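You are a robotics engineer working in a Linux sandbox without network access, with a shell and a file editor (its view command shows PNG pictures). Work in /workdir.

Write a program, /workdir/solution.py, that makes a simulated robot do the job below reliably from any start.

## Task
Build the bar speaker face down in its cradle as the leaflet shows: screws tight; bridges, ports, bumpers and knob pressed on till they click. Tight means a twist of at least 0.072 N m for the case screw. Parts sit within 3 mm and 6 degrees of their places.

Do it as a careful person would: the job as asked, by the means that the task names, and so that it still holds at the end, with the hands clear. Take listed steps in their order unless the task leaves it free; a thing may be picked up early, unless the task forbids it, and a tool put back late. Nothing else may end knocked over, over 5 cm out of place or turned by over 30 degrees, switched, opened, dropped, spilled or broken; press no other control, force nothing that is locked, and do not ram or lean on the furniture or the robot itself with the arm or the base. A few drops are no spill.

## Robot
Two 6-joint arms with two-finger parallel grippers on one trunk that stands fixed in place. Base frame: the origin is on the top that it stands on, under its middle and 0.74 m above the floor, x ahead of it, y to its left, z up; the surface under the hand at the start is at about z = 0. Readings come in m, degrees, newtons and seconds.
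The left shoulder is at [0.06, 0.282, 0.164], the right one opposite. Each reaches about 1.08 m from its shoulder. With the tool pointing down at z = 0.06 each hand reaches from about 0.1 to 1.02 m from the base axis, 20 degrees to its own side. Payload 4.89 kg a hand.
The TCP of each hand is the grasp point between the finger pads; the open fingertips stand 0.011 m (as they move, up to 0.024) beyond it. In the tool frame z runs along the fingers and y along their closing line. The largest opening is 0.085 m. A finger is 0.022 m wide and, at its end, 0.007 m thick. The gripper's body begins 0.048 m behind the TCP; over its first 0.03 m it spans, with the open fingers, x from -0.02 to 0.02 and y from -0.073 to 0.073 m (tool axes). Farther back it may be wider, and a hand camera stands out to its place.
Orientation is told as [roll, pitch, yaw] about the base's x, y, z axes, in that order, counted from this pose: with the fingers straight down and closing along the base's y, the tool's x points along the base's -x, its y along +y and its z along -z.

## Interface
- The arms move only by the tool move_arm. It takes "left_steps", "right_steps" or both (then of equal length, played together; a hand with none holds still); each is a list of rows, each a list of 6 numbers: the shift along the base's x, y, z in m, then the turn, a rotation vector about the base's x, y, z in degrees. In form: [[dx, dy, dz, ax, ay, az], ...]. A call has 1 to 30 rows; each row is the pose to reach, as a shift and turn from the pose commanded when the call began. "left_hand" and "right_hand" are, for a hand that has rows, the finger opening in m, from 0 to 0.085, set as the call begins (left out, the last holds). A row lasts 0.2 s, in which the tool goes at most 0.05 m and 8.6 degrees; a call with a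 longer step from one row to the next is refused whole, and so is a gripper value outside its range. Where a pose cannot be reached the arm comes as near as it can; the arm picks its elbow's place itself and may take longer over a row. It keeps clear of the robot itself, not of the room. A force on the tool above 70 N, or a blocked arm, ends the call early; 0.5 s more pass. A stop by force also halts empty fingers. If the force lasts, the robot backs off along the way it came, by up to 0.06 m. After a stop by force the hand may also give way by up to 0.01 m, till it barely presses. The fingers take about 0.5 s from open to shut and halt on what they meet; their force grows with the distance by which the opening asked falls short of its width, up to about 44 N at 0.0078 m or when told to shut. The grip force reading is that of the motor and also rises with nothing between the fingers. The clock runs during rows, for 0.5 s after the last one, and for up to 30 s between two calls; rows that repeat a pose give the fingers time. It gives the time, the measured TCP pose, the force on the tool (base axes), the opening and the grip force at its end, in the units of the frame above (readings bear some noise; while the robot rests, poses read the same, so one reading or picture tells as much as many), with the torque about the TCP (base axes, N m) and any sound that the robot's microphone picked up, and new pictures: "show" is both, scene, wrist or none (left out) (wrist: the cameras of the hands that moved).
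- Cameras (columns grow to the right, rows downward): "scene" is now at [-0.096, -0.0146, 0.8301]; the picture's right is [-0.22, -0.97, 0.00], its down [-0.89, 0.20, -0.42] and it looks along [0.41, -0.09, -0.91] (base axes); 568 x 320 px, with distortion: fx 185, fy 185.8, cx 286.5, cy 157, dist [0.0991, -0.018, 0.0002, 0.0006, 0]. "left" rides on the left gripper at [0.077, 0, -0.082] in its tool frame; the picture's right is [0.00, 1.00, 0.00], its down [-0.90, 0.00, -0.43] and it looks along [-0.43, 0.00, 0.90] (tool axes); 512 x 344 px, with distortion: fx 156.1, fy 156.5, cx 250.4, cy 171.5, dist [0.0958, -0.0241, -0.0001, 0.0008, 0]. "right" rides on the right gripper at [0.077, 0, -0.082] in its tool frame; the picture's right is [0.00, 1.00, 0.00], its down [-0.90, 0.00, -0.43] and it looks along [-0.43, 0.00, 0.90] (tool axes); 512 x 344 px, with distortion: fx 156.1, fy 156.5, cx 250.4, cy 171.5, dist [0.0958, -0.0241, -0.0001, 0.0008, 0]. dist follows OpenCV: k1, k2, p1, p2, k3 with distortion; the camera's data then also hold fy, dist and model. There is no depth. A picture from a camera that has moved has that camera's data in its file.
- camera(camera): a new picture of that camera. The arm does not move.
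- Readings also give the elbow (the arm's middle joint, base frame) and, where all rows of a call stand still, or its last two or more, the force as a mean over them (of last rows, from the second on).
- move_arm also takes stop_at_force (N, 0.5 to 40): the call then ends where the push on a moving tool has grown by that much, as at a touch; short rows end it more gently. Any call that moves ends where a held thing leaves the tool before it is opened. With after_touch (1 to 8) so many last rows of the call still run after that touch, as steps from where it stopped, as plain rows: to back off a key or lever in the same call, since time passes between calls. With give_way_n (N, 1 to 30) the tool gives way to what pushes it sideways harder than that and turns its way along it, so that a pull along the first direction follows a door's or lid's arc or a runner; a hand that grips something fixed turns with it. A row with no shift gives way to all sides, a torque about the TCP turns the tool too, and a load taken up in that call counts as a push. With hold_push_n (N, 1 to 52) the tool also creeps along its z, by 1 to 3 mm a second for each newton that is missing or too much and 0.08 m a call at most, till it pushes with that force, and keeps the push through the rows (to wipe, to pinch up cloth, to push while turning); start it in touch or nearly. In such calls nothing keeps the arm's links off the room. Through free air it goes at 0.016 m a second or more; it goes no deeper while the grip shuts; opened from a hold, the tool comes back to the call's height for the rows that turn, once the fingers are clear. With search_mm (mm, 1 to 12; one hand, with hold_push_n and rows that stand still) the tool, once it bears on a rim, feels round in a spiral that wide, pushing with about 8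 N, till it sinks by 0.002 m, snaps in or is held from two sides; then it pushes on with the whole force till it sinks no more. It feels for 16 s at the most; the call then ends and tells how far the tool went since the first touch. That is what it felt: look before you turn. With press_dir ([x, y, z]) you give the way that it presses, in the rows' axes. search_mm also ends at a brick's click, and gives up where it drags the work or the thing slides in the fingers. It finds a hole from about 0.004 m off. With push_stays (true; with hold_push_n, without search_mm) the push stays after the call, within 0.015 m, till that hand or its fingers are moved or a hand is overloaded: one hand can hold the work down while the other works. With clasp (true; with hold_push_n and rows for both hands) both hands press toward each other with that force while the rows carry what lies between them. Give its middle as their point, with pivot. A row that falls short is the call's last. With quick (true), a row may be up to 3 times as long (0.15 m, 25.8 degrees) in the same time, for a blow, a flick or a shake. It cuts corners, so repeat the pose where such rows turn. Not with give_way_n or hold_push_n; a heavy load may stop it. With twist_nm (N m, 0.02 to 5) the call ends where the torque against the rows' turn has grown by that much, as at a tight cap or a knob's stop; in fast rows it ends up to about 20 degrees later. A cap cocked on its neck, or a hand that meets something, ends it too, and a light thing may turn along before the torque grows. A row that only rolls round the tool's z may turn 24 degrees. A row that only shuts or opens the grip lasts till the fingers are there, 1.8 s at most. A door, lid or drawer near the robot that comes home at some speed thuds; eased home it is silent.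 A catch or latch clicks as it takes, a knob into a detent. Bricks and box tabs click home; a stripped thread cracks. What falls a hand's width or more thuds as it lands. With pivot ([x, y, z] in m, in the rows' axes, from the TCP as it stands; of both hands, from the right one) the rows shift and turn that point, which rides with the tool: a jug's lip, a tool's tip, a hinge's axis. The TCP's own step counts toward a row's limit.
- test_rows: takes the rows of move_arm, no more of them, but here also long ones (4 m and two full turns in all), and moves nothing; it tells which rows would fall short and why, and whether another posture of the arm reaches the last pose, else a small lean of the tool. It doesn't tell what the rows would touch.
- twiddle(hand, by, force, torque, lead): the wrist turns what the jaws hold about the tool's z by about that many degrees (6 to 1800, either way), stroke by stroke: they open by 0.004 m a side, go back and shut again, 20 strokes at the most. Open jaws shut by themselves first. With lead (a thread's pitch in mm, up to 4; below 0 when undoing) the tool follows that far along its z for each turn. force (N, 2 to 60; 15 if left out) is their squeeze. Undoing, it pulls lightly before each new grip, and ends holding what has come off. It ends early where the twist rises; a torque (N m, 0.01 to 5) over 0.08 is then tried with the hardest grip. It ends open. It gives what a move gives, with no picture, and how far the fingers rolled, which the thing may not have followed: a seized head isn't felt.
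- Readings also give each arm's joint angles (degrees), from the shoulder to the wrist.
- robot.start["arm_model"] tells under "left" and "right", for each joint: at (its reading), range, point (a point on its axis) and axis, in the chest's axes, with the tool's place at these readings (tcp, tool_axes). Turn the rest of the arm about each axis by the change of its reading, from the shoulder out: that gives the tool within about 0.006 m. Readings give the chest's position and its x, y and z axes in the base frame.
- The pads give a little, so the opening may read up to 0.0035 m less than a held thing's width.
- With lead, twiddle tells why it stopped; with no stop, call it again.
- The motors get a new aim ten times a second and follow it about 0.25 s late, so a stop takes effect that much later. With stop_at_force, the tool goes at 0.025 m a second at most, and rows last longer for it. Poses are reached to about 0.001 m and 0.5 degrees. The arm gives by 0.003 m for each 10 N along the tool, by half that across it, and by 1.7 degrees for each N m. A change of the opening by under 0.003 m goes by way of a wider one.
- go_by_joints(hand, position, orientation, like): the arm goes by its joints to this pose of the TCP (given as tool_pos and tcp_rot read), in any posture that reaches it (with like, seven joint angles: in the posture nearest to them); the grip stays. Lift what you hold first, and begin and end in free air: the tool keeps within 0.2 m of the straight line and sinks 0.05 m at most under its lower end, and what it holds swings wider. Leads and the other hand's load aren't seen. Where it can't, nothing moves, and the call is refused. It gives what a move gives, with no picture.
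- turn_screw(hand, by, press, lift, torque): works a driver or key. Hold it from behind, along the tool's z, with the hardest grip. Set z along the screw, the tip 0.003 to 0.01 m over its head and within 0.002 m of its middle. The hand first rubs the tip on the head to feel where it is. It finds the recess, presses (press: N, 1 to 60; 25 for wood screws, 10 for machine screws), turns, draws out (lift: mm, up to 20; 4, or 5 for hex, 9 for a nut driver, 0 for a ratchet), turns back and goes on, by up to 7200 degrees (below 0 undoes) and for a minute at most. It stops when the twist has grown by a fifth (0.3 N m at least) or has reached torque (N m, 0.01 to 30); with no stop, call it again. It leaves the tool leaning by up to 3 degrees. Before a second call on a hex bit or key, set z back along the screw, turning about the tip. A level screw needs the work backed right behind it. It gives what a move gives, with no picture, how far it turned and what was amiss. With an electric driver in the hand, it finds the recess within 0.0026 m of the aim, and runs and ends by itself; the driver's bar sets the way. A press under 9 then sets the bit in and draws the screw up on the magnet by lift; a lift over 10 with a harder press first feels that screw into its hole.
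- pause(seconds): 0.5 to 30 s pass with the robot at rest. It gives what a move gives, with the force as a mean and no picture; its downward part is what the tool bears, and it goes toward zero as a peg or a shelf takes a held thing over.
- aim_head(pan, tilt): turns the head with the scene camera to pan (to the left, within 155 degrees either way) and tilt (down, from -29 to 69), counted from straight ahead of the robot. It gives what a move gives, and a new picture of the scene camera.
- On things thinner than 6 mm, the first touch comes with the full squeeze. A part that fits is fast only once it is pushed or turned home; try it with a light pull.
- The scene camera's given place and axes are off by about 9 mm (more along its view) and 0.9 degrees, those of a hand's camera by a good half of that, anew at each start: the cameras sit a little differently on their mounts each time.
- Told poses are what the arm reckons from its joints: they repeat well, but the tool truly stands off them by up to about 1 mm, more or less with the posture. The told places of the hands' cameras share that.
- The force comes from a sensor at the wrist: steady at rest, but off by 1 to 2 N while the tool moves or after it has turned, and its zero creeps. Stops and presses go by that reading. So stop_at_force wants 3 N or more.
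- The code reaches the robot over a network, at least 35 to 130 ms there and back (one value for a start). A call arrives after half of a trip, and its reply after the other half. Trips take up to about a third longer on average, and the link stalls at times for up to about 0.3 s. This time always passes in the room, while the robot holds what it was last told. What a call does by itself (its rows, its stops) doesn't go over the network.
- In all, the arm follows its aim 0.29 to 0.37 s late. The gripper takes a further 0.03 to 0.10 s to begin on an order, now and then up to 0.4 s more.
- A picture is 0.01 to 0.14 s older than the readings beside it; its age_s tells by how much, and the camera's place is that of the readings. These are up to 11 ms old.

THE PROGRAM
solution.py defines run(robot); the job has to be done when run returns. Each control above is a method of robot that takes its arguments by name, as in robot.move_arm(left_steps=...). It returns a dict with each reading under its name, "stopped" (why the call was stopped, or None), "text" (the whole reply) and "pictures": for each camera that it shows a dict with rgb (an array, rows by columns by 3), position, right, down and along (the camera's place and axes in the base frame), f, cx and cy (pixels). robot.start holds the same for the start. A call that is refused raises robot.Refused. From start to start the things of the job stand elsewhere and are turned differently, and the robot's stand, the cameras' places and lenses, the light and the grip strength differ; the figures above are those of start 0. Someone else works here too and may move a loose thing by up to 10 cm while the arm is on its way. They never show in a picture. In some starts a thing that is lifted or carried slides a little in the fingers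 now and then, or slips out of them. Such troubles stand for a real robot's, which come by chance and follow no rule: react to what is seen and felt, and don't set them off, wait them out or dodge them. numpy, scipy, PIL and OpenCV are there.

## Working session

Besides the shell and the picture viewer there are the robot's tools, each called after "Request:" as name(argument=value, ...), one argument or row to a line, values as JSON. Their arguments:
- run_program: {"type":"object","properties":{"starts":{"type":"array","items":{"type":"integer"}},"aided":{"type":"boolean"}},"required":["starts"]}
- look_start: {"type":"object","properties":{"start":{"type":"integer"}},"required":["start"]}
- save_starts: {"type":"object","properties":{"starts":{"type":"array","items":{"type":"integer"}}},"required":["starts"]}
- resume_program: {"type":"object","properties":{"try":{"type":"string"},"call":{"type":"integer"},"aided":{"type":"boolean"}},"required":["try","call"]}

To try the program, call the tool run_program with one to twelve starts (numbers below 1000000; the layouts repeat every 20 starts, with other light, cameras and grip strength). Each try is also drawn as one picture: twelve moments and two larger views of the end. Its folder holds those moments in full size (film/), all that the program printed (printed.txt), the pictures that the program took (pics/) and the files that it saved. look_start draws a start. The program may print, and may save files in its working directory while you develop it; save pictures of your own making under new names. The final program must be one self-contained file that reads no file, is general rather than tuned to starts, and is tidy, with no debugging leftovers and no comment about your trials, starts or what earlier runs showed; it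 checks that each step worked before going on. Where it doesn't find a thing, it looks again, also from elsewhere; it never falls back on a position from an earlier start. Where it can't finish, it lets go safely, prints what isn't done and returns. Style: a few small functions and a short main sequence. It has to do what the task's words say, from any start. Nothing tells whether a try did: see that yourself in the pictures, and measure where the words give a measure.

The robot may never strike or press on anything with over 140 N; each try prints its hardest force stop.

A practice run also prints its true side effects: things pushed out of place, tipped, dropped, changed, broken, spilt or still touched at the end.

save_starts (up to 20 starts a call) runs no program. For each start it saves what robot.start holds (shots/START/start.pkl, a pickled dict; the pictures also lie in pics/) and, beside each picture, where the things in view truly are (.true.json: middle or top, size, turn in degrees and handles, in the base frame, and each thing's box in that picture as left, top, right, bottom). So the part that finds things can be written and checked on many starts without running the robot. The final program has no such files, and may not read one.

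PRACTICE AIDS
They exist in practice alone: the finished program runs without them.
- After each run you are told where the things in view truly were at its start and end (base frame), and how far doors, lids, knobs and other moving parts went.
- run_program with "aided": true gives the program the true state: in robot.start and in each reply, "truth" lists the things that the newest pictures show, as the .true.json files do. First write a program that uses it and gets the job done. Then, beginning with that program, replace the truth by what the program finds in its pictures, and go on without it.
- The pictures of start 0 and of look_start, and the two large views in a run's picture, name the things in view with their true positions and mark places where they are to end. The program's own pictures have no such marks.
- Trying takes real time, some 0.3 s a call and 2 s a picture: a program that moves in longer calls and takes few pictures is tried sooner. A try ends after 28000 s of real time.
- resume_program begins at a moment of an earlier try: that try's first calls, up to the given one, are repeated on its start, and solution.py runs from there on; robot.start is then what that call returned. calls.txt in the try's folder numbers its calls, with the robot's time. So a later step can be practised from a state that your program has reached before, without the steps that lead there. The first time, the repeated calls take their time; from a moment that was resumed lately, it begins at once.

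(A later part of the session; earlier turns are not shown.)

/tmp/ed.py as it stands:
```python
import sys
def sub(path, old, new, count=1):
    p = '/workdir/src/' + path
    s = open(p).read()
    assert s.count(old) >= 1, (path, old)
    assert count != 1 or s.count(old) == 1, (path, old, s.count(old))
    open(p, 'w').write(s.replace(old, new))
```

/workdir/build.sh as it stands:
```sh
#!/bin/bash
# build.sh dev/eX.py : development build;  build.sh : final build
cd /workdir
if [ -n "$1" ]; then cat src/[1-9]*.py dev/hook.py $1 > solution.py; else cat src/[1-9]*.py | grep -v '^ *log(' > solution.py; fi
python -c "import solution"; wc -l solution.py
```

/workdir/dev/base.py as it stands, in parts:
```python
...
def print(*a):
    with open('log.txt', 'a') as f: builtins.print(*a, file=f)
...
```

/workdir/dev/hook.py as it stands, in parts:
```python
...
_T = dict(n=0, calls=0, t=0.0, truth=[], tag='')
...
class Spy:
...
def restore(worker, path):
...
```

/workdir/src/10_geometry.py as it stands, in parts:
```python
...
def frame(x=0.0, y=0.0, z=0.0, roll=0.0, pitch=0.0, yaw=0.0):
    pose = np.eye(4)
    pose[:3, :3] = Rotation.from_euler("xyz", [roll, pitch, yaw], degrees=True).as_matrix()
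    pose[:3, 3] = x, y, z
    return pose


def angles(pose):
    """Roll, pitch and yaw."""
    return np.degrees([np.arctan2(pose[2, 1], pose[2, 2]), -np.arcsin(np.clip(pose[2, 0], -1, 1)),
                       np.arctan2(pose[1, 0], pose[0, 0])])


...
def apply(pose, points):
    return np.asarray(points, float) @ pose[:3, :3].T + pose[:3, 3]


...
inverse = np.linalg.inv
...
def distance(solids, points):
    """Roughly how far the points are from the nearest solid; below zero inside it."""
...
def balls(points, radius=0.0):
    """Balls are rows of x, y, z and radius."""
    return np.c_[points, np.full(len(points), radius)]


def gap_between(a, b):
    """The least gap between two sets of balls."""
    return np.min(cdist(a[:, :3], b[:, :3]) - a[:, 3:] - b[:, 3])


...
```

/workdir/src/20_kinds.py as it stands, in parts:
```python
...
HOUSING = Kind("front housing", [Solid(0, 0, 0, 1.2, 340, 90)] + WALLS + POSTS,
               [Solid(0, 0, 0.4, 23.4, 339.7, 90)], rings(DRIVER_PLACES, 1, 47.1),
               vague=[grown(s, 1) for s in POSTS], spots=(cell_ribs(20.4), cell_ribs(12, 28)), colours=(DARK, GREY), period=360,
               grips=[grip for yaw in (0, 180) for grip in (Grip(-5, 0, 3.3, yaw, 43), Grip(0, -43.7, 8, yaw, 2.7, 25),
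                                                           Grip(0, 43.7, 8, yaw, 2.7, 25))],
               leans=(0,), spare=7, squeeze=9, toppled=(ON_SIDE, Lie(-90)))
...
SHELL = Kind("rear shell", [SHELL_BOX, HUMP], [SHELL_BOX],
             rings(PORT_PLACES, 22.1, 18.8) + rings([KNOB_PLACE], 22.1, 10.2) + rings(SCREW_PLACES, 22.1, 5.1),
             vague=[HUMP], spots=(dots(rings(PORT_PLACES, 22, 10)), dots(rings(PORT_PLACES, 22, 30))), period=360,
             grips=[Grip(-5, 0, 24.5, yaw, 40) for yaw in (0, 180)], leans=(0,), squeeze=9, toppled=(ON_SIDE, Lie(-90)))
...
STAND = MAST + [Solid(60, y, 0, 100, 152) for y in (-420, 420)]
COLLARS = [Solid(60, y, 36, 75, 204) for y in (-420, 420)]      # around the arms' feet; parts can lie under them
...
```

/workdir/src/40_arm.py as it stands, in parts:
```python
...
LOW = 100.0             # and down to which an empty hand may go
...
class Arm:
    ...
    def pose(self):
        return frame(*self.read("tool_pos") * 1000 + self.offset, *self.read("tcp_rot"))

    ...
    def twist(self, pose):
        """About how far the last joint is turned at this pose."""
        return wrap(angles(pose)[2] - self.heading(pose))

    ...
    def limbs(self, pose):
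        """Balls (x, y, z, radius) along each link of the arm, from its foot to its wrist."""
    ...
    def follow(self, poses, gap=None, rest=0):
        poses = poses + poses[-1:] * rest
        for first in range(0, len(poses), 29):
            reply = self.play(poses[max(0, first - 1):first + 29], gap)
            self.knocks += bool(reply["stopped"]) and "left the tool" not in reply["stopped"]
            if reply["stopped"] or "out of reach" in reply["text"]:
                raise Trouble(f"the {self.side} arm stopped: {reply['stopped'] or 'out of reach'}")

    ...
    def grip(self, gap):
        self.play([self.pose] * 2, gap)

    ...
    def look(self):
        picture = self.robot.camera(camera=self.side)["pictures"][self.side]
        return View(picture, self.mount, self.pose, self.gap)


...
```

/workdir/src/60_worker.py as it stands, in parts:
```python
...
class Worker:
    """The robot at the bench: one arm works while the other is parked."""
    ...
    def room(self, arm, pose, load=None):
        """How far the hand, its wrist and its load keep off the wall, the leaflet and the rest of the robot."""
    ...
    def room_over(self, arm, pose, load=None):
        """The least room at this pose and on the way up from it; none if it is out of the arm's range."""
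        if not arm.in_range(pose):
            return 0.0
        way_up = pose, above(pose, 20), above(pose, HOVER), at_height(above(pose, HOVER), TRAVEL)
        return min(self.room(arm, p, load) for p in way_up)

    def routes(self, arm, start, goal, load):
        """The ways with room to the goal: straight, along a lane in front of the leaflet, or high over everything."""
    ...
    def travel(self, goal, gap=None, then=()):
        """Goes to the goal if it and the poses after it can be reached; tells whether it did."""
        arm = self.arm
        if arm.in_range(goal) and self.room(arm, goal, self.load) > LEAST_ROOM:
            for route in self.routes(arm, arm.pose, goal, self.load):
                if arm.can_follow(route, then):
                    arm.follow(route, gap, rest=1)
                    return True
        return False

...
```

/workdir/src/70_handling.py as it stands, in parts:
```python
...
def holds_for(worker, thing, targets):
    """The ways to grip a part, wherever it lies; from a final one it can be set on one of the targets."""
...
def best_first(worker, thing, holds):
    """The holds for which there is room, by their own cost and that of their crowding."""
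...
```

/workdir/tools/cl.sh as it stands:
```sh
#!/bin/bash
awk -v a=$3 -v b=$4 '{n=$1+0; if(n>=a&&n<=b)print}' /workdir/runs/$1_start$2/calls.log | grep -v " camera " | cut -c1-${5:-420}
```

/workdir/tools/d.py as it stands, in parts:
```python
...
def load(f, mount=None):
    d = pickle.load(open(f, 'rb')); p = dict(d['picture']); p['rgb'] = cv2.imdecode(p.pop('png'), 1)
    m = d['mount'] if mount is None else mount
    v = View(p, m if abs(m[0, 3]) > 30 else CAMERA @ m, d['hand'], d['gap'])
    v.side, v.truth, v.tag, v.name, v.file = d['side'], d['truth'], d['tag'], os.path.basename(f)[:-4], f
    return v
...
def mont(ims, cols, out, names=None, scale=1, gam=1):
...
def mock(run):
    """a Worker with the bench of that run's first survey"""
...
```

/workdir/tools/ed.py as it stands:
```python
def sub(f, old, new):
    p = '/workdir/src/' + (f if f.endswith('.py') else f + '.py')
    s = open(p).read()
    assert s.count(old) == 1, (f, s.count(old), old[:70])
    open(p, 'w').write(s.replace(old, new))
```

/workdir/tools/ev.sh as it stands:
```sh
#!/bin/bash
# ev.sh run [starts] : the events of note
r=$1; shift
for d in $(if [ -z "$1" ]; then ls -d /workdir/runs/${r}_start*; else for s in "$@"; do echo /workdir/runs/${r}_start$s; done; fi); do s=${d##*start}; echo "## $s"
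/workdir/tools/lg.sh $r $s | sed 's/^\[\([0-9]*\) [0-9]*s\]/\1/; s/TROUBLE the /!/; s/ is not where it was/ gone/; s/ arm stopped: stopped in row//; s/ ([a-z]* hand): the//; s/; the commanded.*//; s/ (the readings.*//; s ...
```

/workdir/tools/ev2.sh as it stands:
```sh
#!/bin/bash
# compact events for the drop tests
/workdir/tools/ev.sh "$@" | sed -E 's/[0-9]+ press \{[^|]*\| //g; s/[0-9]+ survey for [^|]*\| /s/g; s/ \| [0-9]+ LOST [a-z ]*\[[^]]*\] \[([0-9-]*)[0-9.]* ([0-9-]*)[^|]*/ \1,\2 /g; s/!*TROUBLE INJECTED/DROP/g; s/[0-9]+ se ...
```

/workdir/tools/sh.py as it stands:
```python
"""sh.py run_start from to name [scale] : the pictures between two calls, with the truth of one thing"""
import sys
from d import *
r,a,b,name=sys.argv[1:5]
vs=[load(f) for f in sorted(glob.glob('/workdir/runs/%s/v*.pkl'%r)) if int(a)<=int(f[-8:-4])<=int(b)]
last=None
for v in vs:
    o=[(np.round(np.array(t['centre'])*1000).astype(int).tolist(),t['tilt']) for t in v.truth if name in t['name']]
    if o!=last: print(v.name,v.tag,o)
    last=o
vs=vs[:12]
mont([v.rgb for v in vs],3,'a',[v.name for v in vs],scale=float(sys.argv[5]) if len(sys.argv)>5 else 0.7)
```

Request:
run_program(
  starts=[166,169,171,172,174,176,177,179],
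  aided=true,
)

```text
start 166: the program ran to its end; ended at 661 s after 440 calls; force stops 0; side effects: none; picture: runs/038_start166/film.png
truly, at the start (base frame, m): front housing middle [0.416, -0.144, 0.022], turned -89.0 degrees; steel mesh disc middle [0.072, -0.101, 0.003], turned 101.0 degrees; bar driver middle [0.415, 0.197, 0.012], turned -11.0 degrees; steel mesh disc middle [0.544, 0.13, 0.003], turned -77.0 degrees; bar driver middle [0.211, 0.128, 0.012], turned -8.0 degrees; blue cell pack middle [0.518, 0.334, 0.01], turned 103.0 degrees; sound board middle [0.416, 0.377, 0.024], turned -28.0 degrees; rear shell middle [0.343, -0.433, 0.019], turned -5.0 degrees; driver bridge middle [0.111, 0.032, 0.004], turned 55.0 degrees; driver bridge middle [0.585, 0.213, 0.004], turned -162.0 degrees; bass port middle [0.297, 0.148, 0.011], turned 127.0 degrees; rubber bumper middle [0.331, 0.07, 0.006], turned 90.0 degrees; bass port middle [0.102, 0.243, 0.011], turned -86.0 degrees; rubber bumper middle [0.379, 0.299, 0.006], turned -77.0 degrees; ribbed knob middle [0.382, 0.082, 0.008], turned 1.0 degrees; leaflet middle [0.58, -0.133, 0.133], turned -91.0 degrees
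truly, at the end (base frame, m): front housing middle [0.24, -0.13, 0.034], turned -90.0 degrees; steel mesh disc middle [0.24, -0.242, 0.018], turned 15.0 degrees; bar driver middle [0.241, -0.018, 0.033], turned -97.0 degrees; bar driver middle [0.24, -0.242, 0.033], turned -67.0 degrees; blue cell pack middle [0.24, -0.101, 0.025], turned 90.0 degrees; sound board middle [0.24, -0.168, 0.045], turned -90.0 degrees; rear shell middle [0.343, -0.433, 0.019], turned -5.0 degrees; driver bridge middle [0.24, -0.018, 0.05], turned 90.0 degrees; driver bridge middle [0.24, -0.242, 0.05], turned 90.0 degrees; bass port middle [0.297, 0.148, 0.011], turned 127.0 degrees; rubber bumper middle [0.331, 0.07, 0.006], turned 90.0 degrees; bass port middle [0.102, 0.243, 0.011], turned -86.0 degrees; rubber bumper middle [0.379, 0.299, 0.006], turned -77.0 degrees; ribbed knob middle [0.382, 0.082, 0.008], turned 1.0 degrees; medium coil middle [0.23, -1.025, 0.011], turned -90.0 degrees; large coil middle [0.23, -1.1, 0.014], turned -90.0 degrees
Stopped because the rear shell is out of reach. Not done: rear shell, screw, screw, screw, screw, bumper, bumper, port, port, knob.

start 169: the program ran to its end; ended at 1529 s after 884 calls; force stops 0; side effects: none; picture: runs/038_start169/film.png
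truly, at the start (base frame, m): front housing middle [0.435, 0.107, 0.022], turned -101.0 degrees; steel mesh disc middle [0.146, 0.057, 0.003], turned 0.0 degrees; bar driver middle [0.195, 0.535, 0.012], turned 110.0 degrees; steel mesh disc middle [0.349, 0.328, 0.003], turned 10.0 degrees; bar driver middle [0.381, 0.609, 0.012], turned 59.0 degrees; blue cell pack middle [0.1, 0.144, 0.01], turned 31.0 degrees; sound board middle [0.2, 0.451, 0.024], turned -87.0 degrees; rear shell middle [0.364, -0.23, 0.019], turned 1.0 degrees; driver bridge middle [0.325, 0.399, 0.004], turned 171.0 degrees; driver bridge middle [0.587, 0.352, 0.004], turned 44.0 degrees; case screw middle [0.466, -0.15, 0.01], turned -22.0 degrees; case screw middle [0.37, -0.129, 0.01], turned -31.0 degrees; case screw middle [0.399, -0.098, 0.01], turned -176.0 degrees; bass port middle [0.177, 0.359, 0.011], turned -12.0 degrees; rubber bumper middle [0.445, 0.371, 0.006], turned 143.0 degrees; bass port middle [0.116, 0.256, 0.011], turned -122.0 degrees
truly, at the end (base frame, m): front housing middle [0.291, 0.07, 0.034], turned -90.0 degrees; sound board middle [0.291, 0.032, 0.045], turned -90.0 degrees; rear shell middle [0.292, 0.07, 0.055], turned -90.0 degrees; case screw middle [0.326, 0.231, 0.052], turned 36.0 degrees; case screw middle [0.255, -0.09, 0.052], turned 172.0 degrees; bass port middle [0.316, -0.008, 0.055], turned 126.0 degrees; rubber bumper middle [0.292, 0.192, 0.064], turned 129.0 degrees; bass port middle [0.317, 0.148, 0.055], turned 158.0 degrees; rubber bumper middle [0.291, -0.052, 0.064], turned -125.0 degrees; ribbed knob middle [0.279, 0.022, 0.067], turned 137.0 degrees; large coil middle [0.28, -0.9, 0.014], turned -90.0 degrees; medium coil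 middle [0.28, -0.825, 0.011], turned -90.0 degrees
A screw is down and withstands 0.12 N m.
A screw is down and withstands 0.12 N m.
A screw is down and withstands 0.14 N m.
A screw is down and withstands 0.12 N m.
The speaker is built.

start 171: the program ran to its end; ended at 1768 s after 1128 calls; force stops 0; side effects: none; picture: runs/038_start171/film.png
truly, at the start (base frame, m): front housing middle [0.448, 0.007, 0.022], turned -91.0 degrees; steel mesh disc middle [0.519, 0.447, 0.003], turned 163.0 degrees; bar driver middle [0.109, 0.189, 0.012], turned 22.0 degrees; steel mesh disc middle [0.46, 0.28, 0.003], turned 101.0 degrees; bar driver middle [0.248, 0.416, 0.012], turned -89.0 degrees; blue cell pack middle [0.34, 0.389, 0.01], turned 73.0 degrees; sound board middle [0.371, 0.294, 0.024], turned 66.0 degrees; rear shell middle [0.318, -0.284, 0.019], turned 1.0 degrees; driver bridge middle [0.109, 0.311, 0.004], turned -151.0 degrees; driver bridge middle [0.552, 0.294, 0.004], turned 116.0 degrees; case screw middle [0.414, -0.192, 0.01], turned -134.0 degrees; case screw middle [0.296, -0.174, 0.014], turned 106.0 degrees; case screw middle [0.253, -0.2, 0.01], turned 12.0 degrees; bass port middle [0.212, 0.263, 0.011], turned -116.0 degrees; rubber bumper middle [0.277, 0.268, 0.006], turned -78.0 degrees; bass port middle [0.439, 0.42, 0.011], turned -86.0 degrees
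truly, at the end (base frame, m): front housing middle [0.347, 0.021, 0.046], turned -73.0 degrees; steel mesh disc middle [0.314, 0.128, 0.03], turned 75.0 degrees; bar driver middle [0.314, 0.128, 0.045], turned 58.0 degrees; bar driver middle [0.38, -0.086, 0.045], turned -123.0 degrees; sound board middle [0.359, -0.015, 0.057], turned -73.0 degrees; rear shell middle [0.347, 0.022, 0.067], turned -73.0 degrees; case screw middle [0.428, -0.121, 0.064], turned 156.0 degrees; case screw middle [0.361, -0.142, 0.064], turned -42.0 degrees; bass port middle [0.212, 0.263, 0.011], turned -116.0 degrees; bass port middle [0.439, 0.42, 0.011], turned -86.0 degrees; medium coil middle [0.28, -0.875, 0.011], turned -90.0 degrees; large coil middle [0.28, -0.95, 0.014], turned -90.0 degrees
A screw is down and withstands 0.13 N m.
A screw is down and withstands 0.13 N m.
A screw is down and withstands 0.13 N m.
Stopped because the screw is not where it was. Not done: screw, bumper, bumper, port, port, knob.

start 172: the program ran to its end; ended at 1550 s after 914 calls; force stops 0; side effects: none; picture: runs/038_start172/film.png
truly, at the start (base frame, m): front housing middle [0.42, 0.124, 0.022], turned -92.0 degrees; steel mesh disc middle [0.184, 0.355, 0.003], turned 33.0 degrees; bar driver middle [0.667, 0.501, 0.012], turned -57.0 degrees; steel mesh disc middle [0.059, 0.185, 0.003], turned 13.0 degrees; bar driver middle [0.267, 0.444, 0.012], turned -6.0 degrees; blue cell pack middle [0.189, 0.583, 0.01], turned -40.0 degrees; sound board middle [0.302, 0.598, 0.024], turned 107.0 degrees; rear shell middle [0.403, -0.165, 0.019], turned 1.0 degrees; driver bridge middle [0.463, 0.452, 0.004], turned -138.0 degrees; driver bridge middle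 [0.596, 0.4, 0.004], turned 113.0 degrees; case screw middle [0.171, -0.374, 0.01], turned -144.0 degrees; case screw middle [0.244, -0.081, 0.01], turned -153.0 degrees; case screw middle [0.153, -0.1, 0.01], turned 160.0 degrees; case screw middle [0.199, -0.237, 0.01], turned 179.0 degrees; bass port middle [0.382, 0.34, 0.011], turned 102.0 degrees; rubber bumper middle [0.5, 0.367, 0.006], turned 155.0 degrees
truly, at the end (base frame, m): front housing middle [0.291, 0.12, 0.034], turned -90.0 degrees; sound board middle [0.291, 0.082, 0.045], turned -90.0 degrees; rear shell middle [0.292, 0.12, 0.055], turned -90.0 degrees; case screw middle [0.256, 0.28, 0.052], turned 65.0 degrees; case screw middle [0.326, -0.04, 0.052], turned 134.0 degrees; case screw middle [0.326, 0.28, 0.052], turned 134.0 degrees; case screw middle [0.255, -0.04, 0.052], turned -58.0 degrees; bass port middle [0.317, 0.198, 0.055], turned 92.0 degrees; rubber bumper middle [0.291, -0.002, 0.064], turned 159.0 degrees; bass port middle [0.316, 0.042, 0.055], turned 29.0 degrees; rubber bumper middle [0.292, 0.242, 0.064], turned 179.0 degrees; ribbed knob middle [0.279, 0.072, 0.067], turned 53.0 degrees; large coil middle [0.28, -0.85, 0.014], turned -90.0 degrees; medium coil middle [0.28, -0.775, 0.011], turned -90.0 degrees
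A screw is down and withstands 0.18 N m.
A screw is down and withstands 0.13 N m.
A screw is down and withstands 0.13 N m.
A screw is down and withstands 0.18 N m.
The speaker is built.

start 174: the program ran to its end; ended at 1780 s after 1089 calls; force stops 0; side effects: none; picture: runs/038_start174/film.png
truly, at the start (base frame, m): front housing middle [0.422, 0.15, 0.022], turned -89.0 degrees; steel mesh disc middle [0.122, 0.597, 0.003], turned -164.0 degrees; bar driver middle [0.191, 0.484, 0.012], turned -36.0 degrees; steel mesh disc middle [0.151, 0.171, 0.003], turned 31.0 degrees; bar driver middle [0.25, 0.396, 0.012], turned 2.0 degrees; blue cell pack middle [0.274, 0.521, 0.01], turned -100.0 degrees; sound board middle [0.395, 0.569, 0.024], turned -176.0 degrees; rear shell middle [0.399, -0.193, 0.019], turned 0.0 degrees; driver bridge middle [0.344, 0.382, 0.004], turned 23.0 degrees; driver bridge middle [0.561, 0.399, 0.004], turned 28.0 degrees; case screw middle [0.364, -0.385, 0.01], turned 166.0 degrees; bass port middle [0.157, 0.322, 0.011], turned 1.0 degrees; rubber bumper middle [0.51, 0.623, 0.006], turned 38.0 degrees; bass port middle [0.441, 0.463, 0.011], turned -72.0 degrees; rubber bumper middle [0.454, 0.408, 0.006], turned 51.0 degrees; ribbed knob middle [0.339, 0.668, 0.008], turned 29.0 degrees
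truly, at the end (base frame, m): front housing middle [0.29, 0.12, 0.034], turned -90.0 degrees; sound board middle [0.29, 0.081, 0.045], turned -90.0 degrees; rear shell middle [0.291, 0.12, 0.055], turned -90.0 degrees; case screw middle [0.326, 0.28, 0.052], turned 150.0 degrees; case screw middle [0.254, -0.04, 0.052], turned 59.0 degrees; bass port middle [0.316, 0.197, 0.055], turned 156.0 degrees; rubber bumper middle [0.292, 0.241, 0.064], turned -3.0 degrees; bass port middle [0.315, 0.041, 0.055], turned -106.0 degrees; rubber bumper middle [0.29, -0.002, 0.064], turned -12.0 degrees; ribbed knob middle [0.278, 0.071, 0.067], turned -87.0 degrees; large coil middle [0.28, -0.85, 0.014], turned -90.0 degrees; medium coil middle [0.28, -0.775, 0.011], turned -90.0 degrees
A screw is down and withstands 0.13 N m.
A screw is down and withstands 0.18 N m.
A screw is down and withstands 0.18 N m.
A screw is down and withstands 0.09 N m.
The speaker is built.

start 176: the program ran to its end; ended at 1586 s after 958 calls; force stops 0; side effects: none; picture: runs/038_start176/film.png
truly, at the start (base frame, m): front housing middle [0.444, 0.004, 0.022], turned -88.0 degrees; steel mesh disc middle [0.252, 0.521, 0.003], turned 172.0 degrees; bar driver middle [0.288, 0.44, 0.012], turned -1.0 degrees; steel mesh disc middle [-0.004, 0.164, 0.003], turned 10.0 degrees; bar driver middle [0.232, 0.318, 0.012], turned 3.0 degrees; blue cell pack middle [0.433, 0.431, 0.01], turned -67.0 degrees; sound board middle [0.095, 0.141, 0.024], turned 112.0 degrees; rear shell middle [0.399, -0.275, 0.019], turned -1.0 degrees; driver bridge middle [0.612, 0.322, 0.004], turned -39.0 degrees; driver bridge middle [0.499, 0.338, 0.004], turned 13.0 degrees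; case screw middle [0.389, -0.512, 0.01], turned 104.0 degrees; bass port middle [0.219, 0.415, 0.011], turned -126.0 degrees; rubber bumper middle [0.155, 0.497, 0.006], turned -17.0 degrees; bass port middle [0.013, 0.296, 0.011], turned -98.0 degrees; rubber bumper middle [0.356, 0.292, 0.006], turned 113.0 degrees; ribbed knob middle [0.43, 0.525, 0.008], turned -101.0 degrees
truly, at the end (base frame, m): front housing middle [0.29, 0.019, 0.034], turned -90.0 degrees; sound board middle [0.291, -0.02, 0.045], turned -90.0 degrees; rear shell middle [0.29, 0.018, 0.055], turned -90.0 degrees; case screw middle [0.324, 0.179, 0.052], turned -173.0 degrees; case screw middle [0.255, -0.141, 0.052], turned -14.0 degrees; bass port middle [0.315, 0.097, 0.055], turned 45.0 degrees; rubber bumper middle [0.29, 0.14, 0.064], turned 6.0 degrees; bass port middle [0.316, -0.059, 0.055], turned 127.0 degrees; rubber bumper middle [0.291, -0.104, 0.064], turned 66.0 degrees; ribbed knob middle [0.279, -0.03, 0.067], turned -179.0 degrees; medium coil middle [0.28, -0.875, 0.011], turned -90.0 degrees; large coil middle [0.28, -0.95, 0.014], turned -90.0 degrees
A screw is down and withstands 0.18 N m.
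A screw is down and withstands 0.10 N m.
A screw is down and withstands 0.18 N m.
A screw is down and withstands 0.10 N m.
The speaker is built.

start 177: the program ran to its end; ended at 1544 s after 950 calls; force stops 0; side effects: none; picture: runs/038_start177/film.png
truly, at the start (base frame, m): front housing middle [0.443, 0.029, 0.022], turned -92.0 degrees; steel mesh disc middle [0.088, 0.101, 0.003], turned 142.0 degrees; bar driver middle [0.388, 0.267, 0.012], turned -84.0 degrees; steel mesh disc middle [0.19, 0.428, 0.003], turned 163.0 degrees; bar driver middle [0.417, 0.346, 0.012], turned -180.0 degrees; blue cell pack middle [0.137, 0.299, 0.01], turned 6.0 degrees; sound board middle [0.352, 0.427, 0.024], turned -24.0 degrees; rear shell middle [0.399, -0.277, 0.019], turned -2.0 degrees; driver bridge middle [0.506, 0.275, 0.004], turned 26.0 degrees; driver bridge middle [0.542, 0.401, 0.004], turned 88.0 degrees; case screw middle [0.219, -0.454, 0.01], turned -32.0 degrees; bass port middle [0.151, 0.503, 0.011], turned -159.0 degrees; rubber bumper middle [0.172, 0.142, 0.006], turned -170.0 degrees; bass port middle [0.266, 0.443, 0.011], turned 174.0 degrees; rubber bumper middle [0.633, 0.265, 0.006], turned -2.0 degrees; ribbed knob middle [0.471, 0.453, 0.008], turned -73.0 degrees
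truly, at the end (base frame, m): front housing middle [0.29, 0.019, 0.034], turned -90.0 degrees; sound board middle [0.29, -0.019, 0.045], turned -90.0 degrees; rear shell middle [0.291, 0.019, 0.055], turned -90.0 degrees; case screw middle [0.254, 0.179, 0.052], turned -93.0 degrees; case screw middle [0.325, 0.179, 0.052], turned -139.0 degrees; case screw middle [0.255, -0.141, 0.052], turned 10.0 degrees; bass port middle [0.316, 0.097, 0.055], turned -91.0 degrees; rubber bumper middle [0.291, 0.141, 0.064], turned 176.0 degrees; bass port middle [0.316, -0.059, 0.055], turned 175.0 degrees; rubber bumper middle [0.291, -0.103, 0.064], turned 60.0 degrees; ribbed knob middle [0.278, -0.029, 0.067], turned -135.0 degrees; medium coil middle [0.28, -0.875, 0.011], turned -90.0 degrees; large coil middle [0.28, -0.95, 0.014], turned -90.0 degrees
A screw is down and withstands 0.18 N m.
A screw is down and withstands 0.18 N m.
A screw is down and withstands 0.18 N m.
A screw is down and withstands 0.12 N m.
The speaker is built.

start 179: the program ran to its end; ended at 1552 s after 917 calls; force stops 0; side effects: none; picture: runs/038_start179/film.png
truly, at the start (base frame, m): front housing middle [0.427, 0.061, 0.022], turned -88.0 degrees; steel mesh disc middle [0.424, 0.549, 0.003], turned 151.0 degrees; bar driver middle [0.191, 0.482, 0.012], turned -152.0 degrees; steel mesh disc middle [0.239, 0.374, 0.003], turned 95.0 degrees; bar driver middle [0.123, 0.114, 0.012], turned -93.0 degrees; blue cell pack middle [0.407, 0.292, 0.01], turned -93.0 degrees; sound board middle [0.153, 0.283, 0.024], turned 133.0 degrees; rear shell middle [0.371, -0.296, 0.019], turned 0.0 degrees; driver bridge middle [0.577, 0.359, 0.004], turned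 174.0 degrees; driver bridge middle [0.531, 0.424, 0.004], turned 153.0 degrees; case screw middle [0.461, -0.434, 0.01], turned -95.0 degrees; case screw middle [0.361, -0.226, 0.01], turned 19.0 degrees; bass port middle [0.504, 0.283, 0.011], turned -140.0 degrees; rubber bumper middle [0.045, 0.31, 0.006], turned 49.0 degrees; bass port middle [0.29, 0.44, 0.011], turned -17.0 degrees; rubber bumper middle [0.293, 0.492, 0.006], turned 103.0 degrees
truly, at the end (base frame, m): front housing middle [0.29, 0.021, 0.034], turned -90.0 degrees; sound board middle [0.291, -0.018, 0.045], turned -89.0 degrees; rear shell middle [0.29, 0.02, 0.055], turned -90.0 degrees; case screw middle [0.255, -0.14, 0.052], turned 18.0 degrees; case screw middle [0.324, 0.181, 0.052], turned 146.0 degrees; bass port middle [0.315, 0.098, 0.055], turned -112.0 degrees; rubber bumper middle [0.291, -0.102, 0.064], turned 13.0 degrees; bass port middle [0.316, -0.058, 0.055], turned -22.0 degrees; rubber bumper middle [0.29, 0.142, 0.064], turned 80.0 degrees; ribbed knob middle [0.279, -0.028, 0.067], turned 134.0 degrees; medium coil middle [0.28, -0.875, 0.011], turned -90.0 degrees; large coil middle [0.28, -0.95, 0.014], turned -90.0 degrees
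A screw is down and withstands 0.12 N m.
A screw is down and withstands 0.18 N m.
A screw is down and withstands 0.18 N m.
A screw is down and withstands 0.11 N m.
The speaker is built.
```

```bash
cd /workdir; W=420 tools/ev2.sh 038 166 169 172 174 176 177 179; echo; awk '/install screw/{n++} n>=4' runs/038_start171/log.txt | grep -v 'seen\|in hand\|ripple' | cut -c1-150 | head -60
```

```text
## 166
<mesh> aside Lie(tilt=0 spin=90) | 175 !right 9 slip 166,-140 | aside Lie(tilt=0 spin=90) | 
<driver> 262 !left 8 slip 351,118 | 
<bridge> aside Lie(tilt=0 spin=90) | 
<rear> 437 !rear shell is out of reach | 437 !rear shell is out of reach | 437 !rear shell is out of reach | 437 !rear shell is out of reach | 437 !rear shell is out of reach | 437 !rear shell is out of reach | 437 !rear shell is out of reach | 
## 169
<driver> aside Lie(tilt=0 spin=90) | 
<bridge> aside Lie(tilt=0 spin=90) | 
<sound> ssaside Lie(tilt=0 spin=90) | 
<screw> p
<bumper> aside Lie(tilt=0 spin=90) | 
<port> aside Lie(tilt=0 spin=90) | 
## 172
<mesh> aside Lie(tilt=0 spin=90) | 
<driver> 243 !left 8 slip 351,328 | aside Lie(tilt=0 spin=90) | 
<bridge> aside Lie(tilt=0 spin=90) | 
<cell> aside Lie(tilt=0 spin=90) | 
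<rear> 447 !right 8 slip 364,-73 | 
<knob> aside Lie(tilt=0 spin=90) | 
## 174
<mesh> aside Lie(tilt=0 spin=90) | s
<driver> aside Lie(tilt=0 spin=90) | 261 !left 8 slip 364,285 | 309 !driver gone | aside Lie(tilt=0 spin=90) | 
<bridge> 359 !left 10 slip 369,398 | 
<sound> 442 !left 10 slip 361,373 | 
<cell> 501 !left 7 slip 316,440 | aside Lie(tilt=0 spin=90) | 
<screw> pp858 !screw gone | pppppppppppp
<port> aside Lie(tilt=0 spin=90) | 
## 176
<mesh> 139 !left 3 slip 250,520 | aside Lie(tilt=0 spin=90) | ss
<driver> aside Lie(tilt=0 spin=90) | 
<bridge> 346 MISSED | 374 !bridge gone | 
<screw> p
<bumper> aside Lie(tilt=0 spin=90) | 
<port> aside Lie(tilt=0 spin=90) | saside Lie(tilt=0 spin=90) | 
## 177
<mesh> sssaside Lie(tilt=0 spin=90) | 
<driver> 282 MISSED | 306 !driver gone | 
<cell> aside Lie(tilt=0 spin=90) | 
<screw> ppp700 !screw gone | 
<bumper> aside Lie(tilt=0 spin=90) | 
<port> aside Lie(tilt=0 spin=90) | aside Lie(tilt=0 spin=90) | 
## 179
<mesh> aside Lie(tilt=0 spin=90) | 
<driver> 237 !left arm stopped: out of reach | ss
<bumper> aside Lie(tilt=0 spin=90) | saside Lie(tilt=0 spin=90) | 
<port> aside Lie(tilt=0 spin=90) | 
<knob> s

[641 1062s] ===== install screw
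[641 1062s] survey for screw right 0
[655 1080s] identify screw  [ 250. -182.   18.] 4 score -0.48 [ 254.6 -180.1    4.8] tilt 81
[655 1080s] survey for screw right 12
[679 1104s] survey for screw left 12
[707 1142s] survey for screw right 7
[743 1192s] TRUE [('case screw', array([ 296., -174.,   14.]), 0)]
[743 1192s] identify screw  [ 294. -168.   19.] 4 score 0.18 [ 295.9 -173.5   22.1] tilt 3
[745 1203s] hold screw [ 295. -174.] right cost 16.0 [-19. -89.] True
[774 1241s] TRUE [('case screw', array([ 296., -174.,   14.]), 0)]
[774 1241s] identify screw  [ 299. -172.   24.] 4 score 0.19 [ 295.9 -173.8   22.3] tilt 5
[774 1241s] TROUBLE the screw is not where it was
[774 1241s] ===== install screw
[776 1252s] hold screw [ 297. -175.] right cost 17.1 [-20. -92.] True
[805 1290s] TRUE [('case screw', array([ 296., -174.,   14.]), 0)]
[805 1290s] identify screw  [ 299. -172.   24.] 4 score 0.25 [ 295.8 -173.6   22.4] tilt 5
[805 1290s] TROUBLE the screw is not where it was
[805 1290s] ===== install screw
[807 1301s] hold screw [ 297. -174.] right cost 16.3 [-20. -91.] True
[814 1309s] gripped 1.9 0.1
[815 1310s] MISSED
[841 1347s] TRUE [('case screw', array([ 305., -185.,    6.]), 97)]
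[841 1347s] identify screw  [ 312. -176.   18.] 4 score 0.09 [ 313.4 -184.7    2.7] tilt 151
[841 1347s] TROUBLE the screw is not where it was
[841 1347s] ===== install screw
[843 1360s] hold screw [ 306. -180.] right cost 91.6 [ 32. -37.] False
[850 1368s] gripped 0.0 15.6
[851 1369s] MISSED
[877 1405s] TRUE [('case screw', array([ 305., -180.,    6.]), 97)]
[877 1405s] identify screw  [ 311. -175.    6.] 4 score -0.03 [ 312.4 -178.3    2.7] tilt 132
[877 1405s] TROUBLE the screw is not where it was
[877 1405s] ===== install screw
[877 1405s] survey for screw right 0
[891 1427s] identify screw  [ 430. -446.   18.] 4 score -0.50 [ 416.7 -449.2    9.5] tilt 76
[905 1447s] identify screw  [ 469. -461.   18.] 4 score -0.54 [ 464.2 -469.6    4.8] tilt 81
[905 1447s] survey for screw right 12
[942 1492s] identify screw AS driver [ 304. -388.    6.] 4 score -0.24 [ 325.9 -403.5   14.2] tilt 29
[956 1518s] TRUE [('cross screwdriver', array([ 394., -438.,   15.]), 0)]
[956 1518s] identify screw  [ 384. -416.   15.] 4 score -0.34 [ 394.3 -424.9   10.7] tilt 53
[956 1518s] survey for screw left 12
[984 1554s] survey for screw right 7
[1020 1604s] TRUE [('case screw', array([ 305., -180.,    6.]), 97)]
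[1020 1604s] identify screw  [ 312. -176.    6.] 4 score 0.03 [ 310.5 -178.8    5.1] tilt 133
[1022 1612s] hold screw [ 298. -183.] right cost 103.3 [13. 22.] False
[1028 1618s] MET SOMETHING 22.4 0.2
[1029 1620s] MISSED
[1055 1654s] TRUE [('case screw', array([ 305., -180.,    6.]), 97)]
[1055 1654s] identify screw  [ 311. -175.    6.] 4 score 0.04 [ 312.5 -178.8    2.8] tilt 147
[1055 1654s] TROUBLE the screw is not where it was
[1055 1654s] ===== install screw
[1057 1661s] hold screw [ 303. -181.] right cost 153.0 [28. 22.] False
[1063 1667s] MET SOMETHING 22.7 0.1
[1064 1668s] MISSED
[1090 1702s] TRUE [('case screw', array([ 305., -180.,    6.]), 97)]
[1090 1702s] identify screw  [ 311. -175.    5.] 4 score 0.07 [ 312.1 -178.4    3.6] tilt 151
[1090 1702s] TROUBLE the screw is not where it was
[1090 1702s] ===== install screw
[1092 1714s] hold screw [ 304. -181.] right cost 100.0 [ 37. -12.] False
[1098 1721s] MET SOMETHING 23.2 0.5
[1099 1722s] MISSED
```

```bash
cd /workdir/tools && python sh.py 038_start171 100 1200 housing 0.5 | grep -v '\[\]' | awk '{k=$3$4$5; if(k!=p) print; p=k}' | head -12; grep 'top \|head\|twist' ../runs/038_start171/log.txt | tail -8
```

```text
v0102 look_from [([448, 7, 22], 0)]
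v0115 pick_up [([449, 8, 22], 0)]
v0118 bring [([290, 21, 79], 1)]
v0130 look_again [([290, 20, 34], 0)]
v0421 look_again [([291, 20, 34], 0)]
v0443 look_again [([290, 20, 34], 0)]
v0510 look_again [([289, 21, 34], 0)]
v0577 look_again [([290, 21, 34], 0)]
v1025 look_again [([290, 19, 34], 0)]
v1032 look_from [([347, 21, 46], 0)]
[499 772s] head -0.3
[507 791s] twist [0.18 0.13]
[530 823s] top -0.6 0
[566 906s] head -0.4
[574 928s] twist [0.15 0.13]
[597 958s] top -0.7 0
[633 1041s] head 0.1
[641 1062s] twist [0.08 0.13]
```

```bash
cd /workdir/tools && ./cl.sh 038 171 1025 1032 230; python - <<'E'
from d import *
vs=[load('/workdir/runs/038_start171/v%04d.pkl'%n) for n in (1023,1025,1032)]
import glob
fs=sorted(glob.glob('/workdir/runs/038_start171/v*.pkl'))
vs+=[load(f) for f in fs if int(f[-8:-4]) in (746,748,810)]
mont([v.rgb for v in vs],3,'a',[v.name for v in vs],scale=0.9)
E
```

```text
1026 1615.4 r  grip<pick_up {'steps': 2, 'hand': 0.0226} [0.3034,-0.178,0.0742]|[-7.6,13.2,19.1]|F[-1.9,-2.5,1.1]|mean force: [-2.12,0.1,6.05]|M[0.43,-0.23,0.01]|gap0.0224|G0.0
1027 1617.3 r  feel_down<pick_up {'steps': 9, 'stop_at_force': 6} [0.3025,-0.1781,0.053]|[-7.5,13.2,19.8]|F[-0.1,-0.2,-0.3]|M[0.03,-0.01,0.0]|gap0.0224|G0.0|stopped in row 7 (right hand): TOUCH
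1028 1618.5 r  feel_down<pick_up {'steps': 13, 'stop_at_force': 4} [0.3028,-0.1783,0.0517]|[-7.4,13.1,19.9]|F[0.4,-0.1,0.6]|M[-0.01,0.03,-0.02]|gap0.0224|G0.2|stopped in row 3 (right hand): TOUCH
1029 1619.6 r  grip<pick_up {'steps': 2, 'hand': 0.0226} [0.3027,-0.1783,0.0517]|[-7.5,13.1,19.9]|F[0.2,-0.1,0.2]|mean force: [0.24,-0.21,0.42]|M[-0.01,0.0,-0.01]|gap0.0224|G0.1
1030 1619.6 r test_rows <genexpr><can_follow {'steps': 5} every row is in reach
1031 1621.9 r  travel<look_from {'steps': 8, 'hand': 0.085} [0.4662,-0.1677,0.1452]|[0.2,24.9,21.5]|F[-0.5,0.0,-0.8]|mean force: [0.17,0.08,-0.18]|M[-0.04,-0.02,0.01]|gap0.0848|G0.1
```

View /workdir/v/a.png

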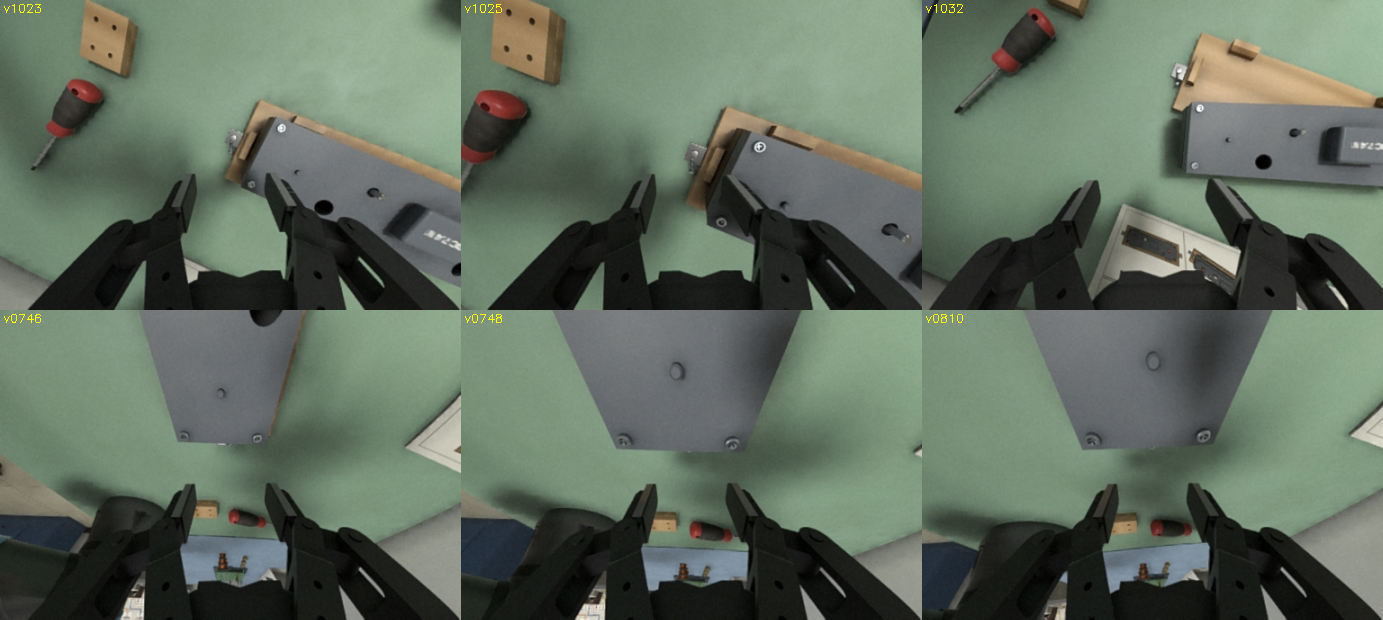

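```bash
cd /workdir && cat > dev/e31.py <<'E'
def run(robot):
    try:
        worker = Worker(Spy(robot)); restore(worker, '/workdir/runs/038_start171/state_641.pk'); arm = worker.arm = worker.arms[0]
        def tell(): arm.look(); print([(t['centre'], t['tilt']) for t in _T['truth'] if 'housing' in t['name']])
        worker.travel(frame(466, -168, 145, 0, 25, 21.5)); tell()
        arm.grip(85); robot.pause(seconds=3); tell()
    except Exception: print(traceback.format_exc())
E
./build.sh dev/e31.py; sed -n '1028,1031p' runs/038_start171/calls.txt | cut -c1-100
```

```text
1863 solution.py
1028 1618.5 s move_arm
1029 1619.6 s move_arm
1030 1619.7 s test_rows
1031 1621.9 s move_arm
```

Request:
resume_program(
  try="038_start171",
  call=1029,
  aided=true,
)

```text
start 171: the program ran to its end; ended at 1627 s after 6 calls; force stops 0; side effects: none; picture: runs/039_start171/film.png
truly, at the start (base frame, m): front housing middle [0.448, 0.007, 0.022], turned -91.0 degrees; steel mesh disc middle [0.519, 0.447, 0.003], turned 163.0 degrees; bar driver middle [0.109, 0.189, 0.012], turned 22.0 degrees; steel mesh disc middle [0.46, 0.28, 0.003], turned 101.0 degrees; bar driver middle [0.248, 0.416, 0.012], turned -89.0 degrees; blue cell pack middle [0.34, 0.389, 0.01], turned 73.0 degrees; sound board middle [0.371, 0.294, 0.024], turned 66.0 degrees; rear shell middle [0.318, -0.284, 0.019], turned 1.0 degrees; driver bridge middle [0.109, 0.311, 0.004], turned -151.0 degrees; driver bridge middle [0.552, 0.294, 0.004], turned 116.0 degrees; case screw middle [0.414, -0.192, 0.01], turned -134.0 degrees; case screw middle [0.296, -0.174, 0.014], turned 106.0 degrees; case screw middle [0.253, -0.2, 0.01], turned 12.0 degrees; bass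 port middle [0.212, 0.263, 0.011], turned -116.0 degrees; rubber bumper middle [0.277, 0.268, 0.006], turned -78.0 degrees; bass port middle [0.439, 0.42, 0.011], turned -86.0 degrees
truly, at the end (base frame, m): front housing middle [0.29, 0.019, 0.034], turned -90.0 degrees; steel mesh disc middle [0.29, 0.132, 0.018], turned 58.0 degrees; bar driver middle [0.289, 0.132, 0.033], turned 40.0 degrees; steel mesh disc middle [0.29, -0.092, 0.018], turned 15.0 degrees; bar driver middle [0.29, -0.092, 0.033], turned -140.0 degrees; blue cell pack middle [0.29, 0.05, 0.025], turned -90.0 degrees; sound board middle [0.29, -0.018, 0.045], turned -90.0 degrees; rear shell middle [0.29, 0.02, 0.055], turned -90.0 degrees; driver bridge middle [0.29, 0.131, 0.05], turned 90.0 degrees; case screw middle [0.325, -0.141, 0.052], turned 138.0 degrees; case screw middle [0.305, -0.18, 0.006], turned -52.0 degrees; case screw middle [0.254, -0.141, 0.052], turned -60.0 degrees; bass port middle [0.212, 0.263, 0.011], turned -116.0 degrees; rubber bumper middle [0.277, 0.268, 0.006], turned -78.0 degrees; bass port middle [0.439, 0.42, 0.011], turned -86.0 degrees; rubber bumper middle [0.252, 0.563, 0.006], turned -4.0 degrees
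[([0.29, 0.019, 0.034], 0)]
[([0.29, 0.019, 0.034], 0)]
```

```bash
cd /workdir/tools && cat > p.py <<'E'
from ed import *
sub('60_worker', '''                    arm.follow(route, gap, rest=1)
''','''                    clear = next((k for k, pose in enumerate([arm.pose] + route[:-1]) if pose[2, 3] > LOW - 5), 0)
                    if gap is not None and clear:       # low down the fingers would push against things
                        arm.follow(route[:clear])
                        route = route[clear - 1:]
                    arm.follow(route, gap, rest=1)
''')
E
python p.py; sed -n '60,80p' d.py; cat > t19.py <<'E'
from d import *
w = mock(sys.argv[1]); b = w.bench
H = b.built[0].pose @ frame(z=12); t = next(t for t in b.loose if t.kind is SHELL); b.loose = [x for x in b.loose if x.kind is not HOUSING]
targets = [H @ frame(z=23.4)]
for h in best_first(w, t, holds_for(w, t, targets)):
    p = t.pose @ h.reach; g = targets[0] @ inverse(h.load.pose); arm = h.arm
    print(arm.side, '%.1f' % h.cost, h.final, angles(p)[2], angles(g)[2], 'twist', arm.twist(p), arm.twist(g), 'room', w.room_over(arm, p, h.load), w.room_over(arm, g, h.load), len(list(w.routes(arm, p, g, h.load))))
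E
python t19.py 038_start166; python t19.py 025_start106; grep 'hold rear' ../runs/025_start106/log.txt; ./cl.sh 038 166 434 438 200
```

```text
    mounts = {v.side: inverse(v.hand) @ v.pose for v in vs}
    for v in vs: v.pose = v.hand @ mounts[v.side]
    c = fit_level(CRADLE, find_cradle(vs[:1]), vs[:10], (12, 8, 5, 3, 1.5)).pose
    w.bench.built = [Thing(CRADLE, turned(c, 180 * (c[0, 1] < 0)))]
    vs = [v for v in vs if v.eye[2] > 240]
    w.bench.find_bounds(vs); w.bench.take_in(vs); w.arm = w.arms[1]; w.views = vs
    return w
right 6.8 True -4.7141483401882995 -90.06081050834585 twist 26.638155546542862 -125.8021198102841 room 14.680678227971299 74.5975723752203 0
right 8.2 True 175.2858516598117 89.93918949165413 twist -153.36184445345714 54.197880189715875 room 14.680678227971299 74.5975723752203 0
right 6.8 True -4.75087172467422 -90.0222874486028 twist 26.517178756608757 -125.7470414361818 room 14.764800226720382 74.64391242208373 0
right 8.2 True 175.24912827532577 89.9777125513972 twist -153.48282124339124 54.2529585638182 room 14.764800226720382 74.64391242208373 0
[313 470s] hold rear shell [ 344. -433.] right cost 2.2 [-0. -5.] True
434 646.6 l  grip<feel {'steps': 2, 'hand': 0.0} [0.2396,-0.0993,0.0889]|[0.0,0.3,-90.1]|F[0.2,0.2,-0.4]|mean force: [0.15,-0.21,-0.54]|M[-0.03,0.0,0.0]|gap0.0|G26.6
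435 648.5 l  feel_down<feel {'steps': 6, 'stop_at_force': 6} [0.2405,-0.0995,0.0639]|[-0.1,-0.2,-90.0]|F[-0.5,0.2,-0.1]|M[-0.05,-0.05,0.04]|gap0.0|G26.3
436 650.5 l  feel_down<feel {'steps': 6, 'stop_at_force': 4} [0.2406,-0.0994,0.0571]|[0.0,-0.2,-90.0]|F[0.0,0.1,0.2]|M[-0.01,0.01,-0.02]|gap0.0|G35.2|stopped in row 6 (left hand): TOUCH
437 651.4 l  press_home<install {'steps': 1} [0.2404,-0.0993,0.0769]|[0.0,-0.2,-90.0]|F[0.4,-0.1,-0.3]|M[0.04,0.05,-0.02]|gap0.0|G26.2
438 651.4 l test_rows <genexpr><can_follow {'steps': 14} every row is in reach
```

```bash
cd /workdir/tools && cat >> t19.py <<'E'
    real = w.room; w.room = lambda *a: 99
    for r in list(w.routes(arm, p, g, h.load)):
        r = [q for q in r if q[2, 3] > 124]; rooms = [real(arm, q, h.load) for q in r]; q = r[np.argmin(rooms)]
        pts = apply(q @ h.load.pose, SHELL.points)
        print('   %.1f' % min(rooms), q[:3, 3].round(), angles(q)[2].round(), 'no load %.0f' % real(arm, q), 'load-bench %.0f' % b.room(pts).min(), 'load-stand %.0f' % distance(STAND + COLLARS, pts).min(), 'load-limbs %.0f' % gap_between(balls(pts), np.vstack(arm.limbs(q)[:3])))
    w.room = real
E
python t19.py 038_start166 | head -10
```

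```text
right 6.8 True -4.7141483401882995 -90.06081050834585 twist 26.638155546542862 -125.8021198102841 room 14.680678227971299 74.5975723752203 0
   6.0 [ 333. -405.  125.] -12.0 no load 61 load-bench 45 load-stand 3 load-limbs 16
   6.0 [ 332. -394.  125.] -5.0 no load 61 load-bench 21 load-stand 3 load-limbs 15
   -28.3 [ 278. -389.  125.] -5.0 no load 2 load-bench 45 load-stand -22 load-limbs -32
   6.0 [ 332. -395.  125.] -5.0 no load 61 load-bench 21 load-stand 3 load-limbs 15
   6.0 [ 320. -433.  125.] -5.0 no load 49 load-bench 56 load-stand 3 load-limbs 7
   9.0 [ 336. -390.  125.] -5.0 no load 66 load-bench 16 load-stand 6 load-limbs 19
   5.7 [ 349. -346.  125.] -5.0 no load 72 load-bench 1 load-stand 26 load-limbs 40
   0.3 [ 338. -433.  209.] -5.0 no load 89 load-bench 57 load-stand 62 load-limbs -3
   0.3 [ 338. -433.  209.] -5.0 no load 89 load-bench 57 load-stand 62 load-limbs -3
```

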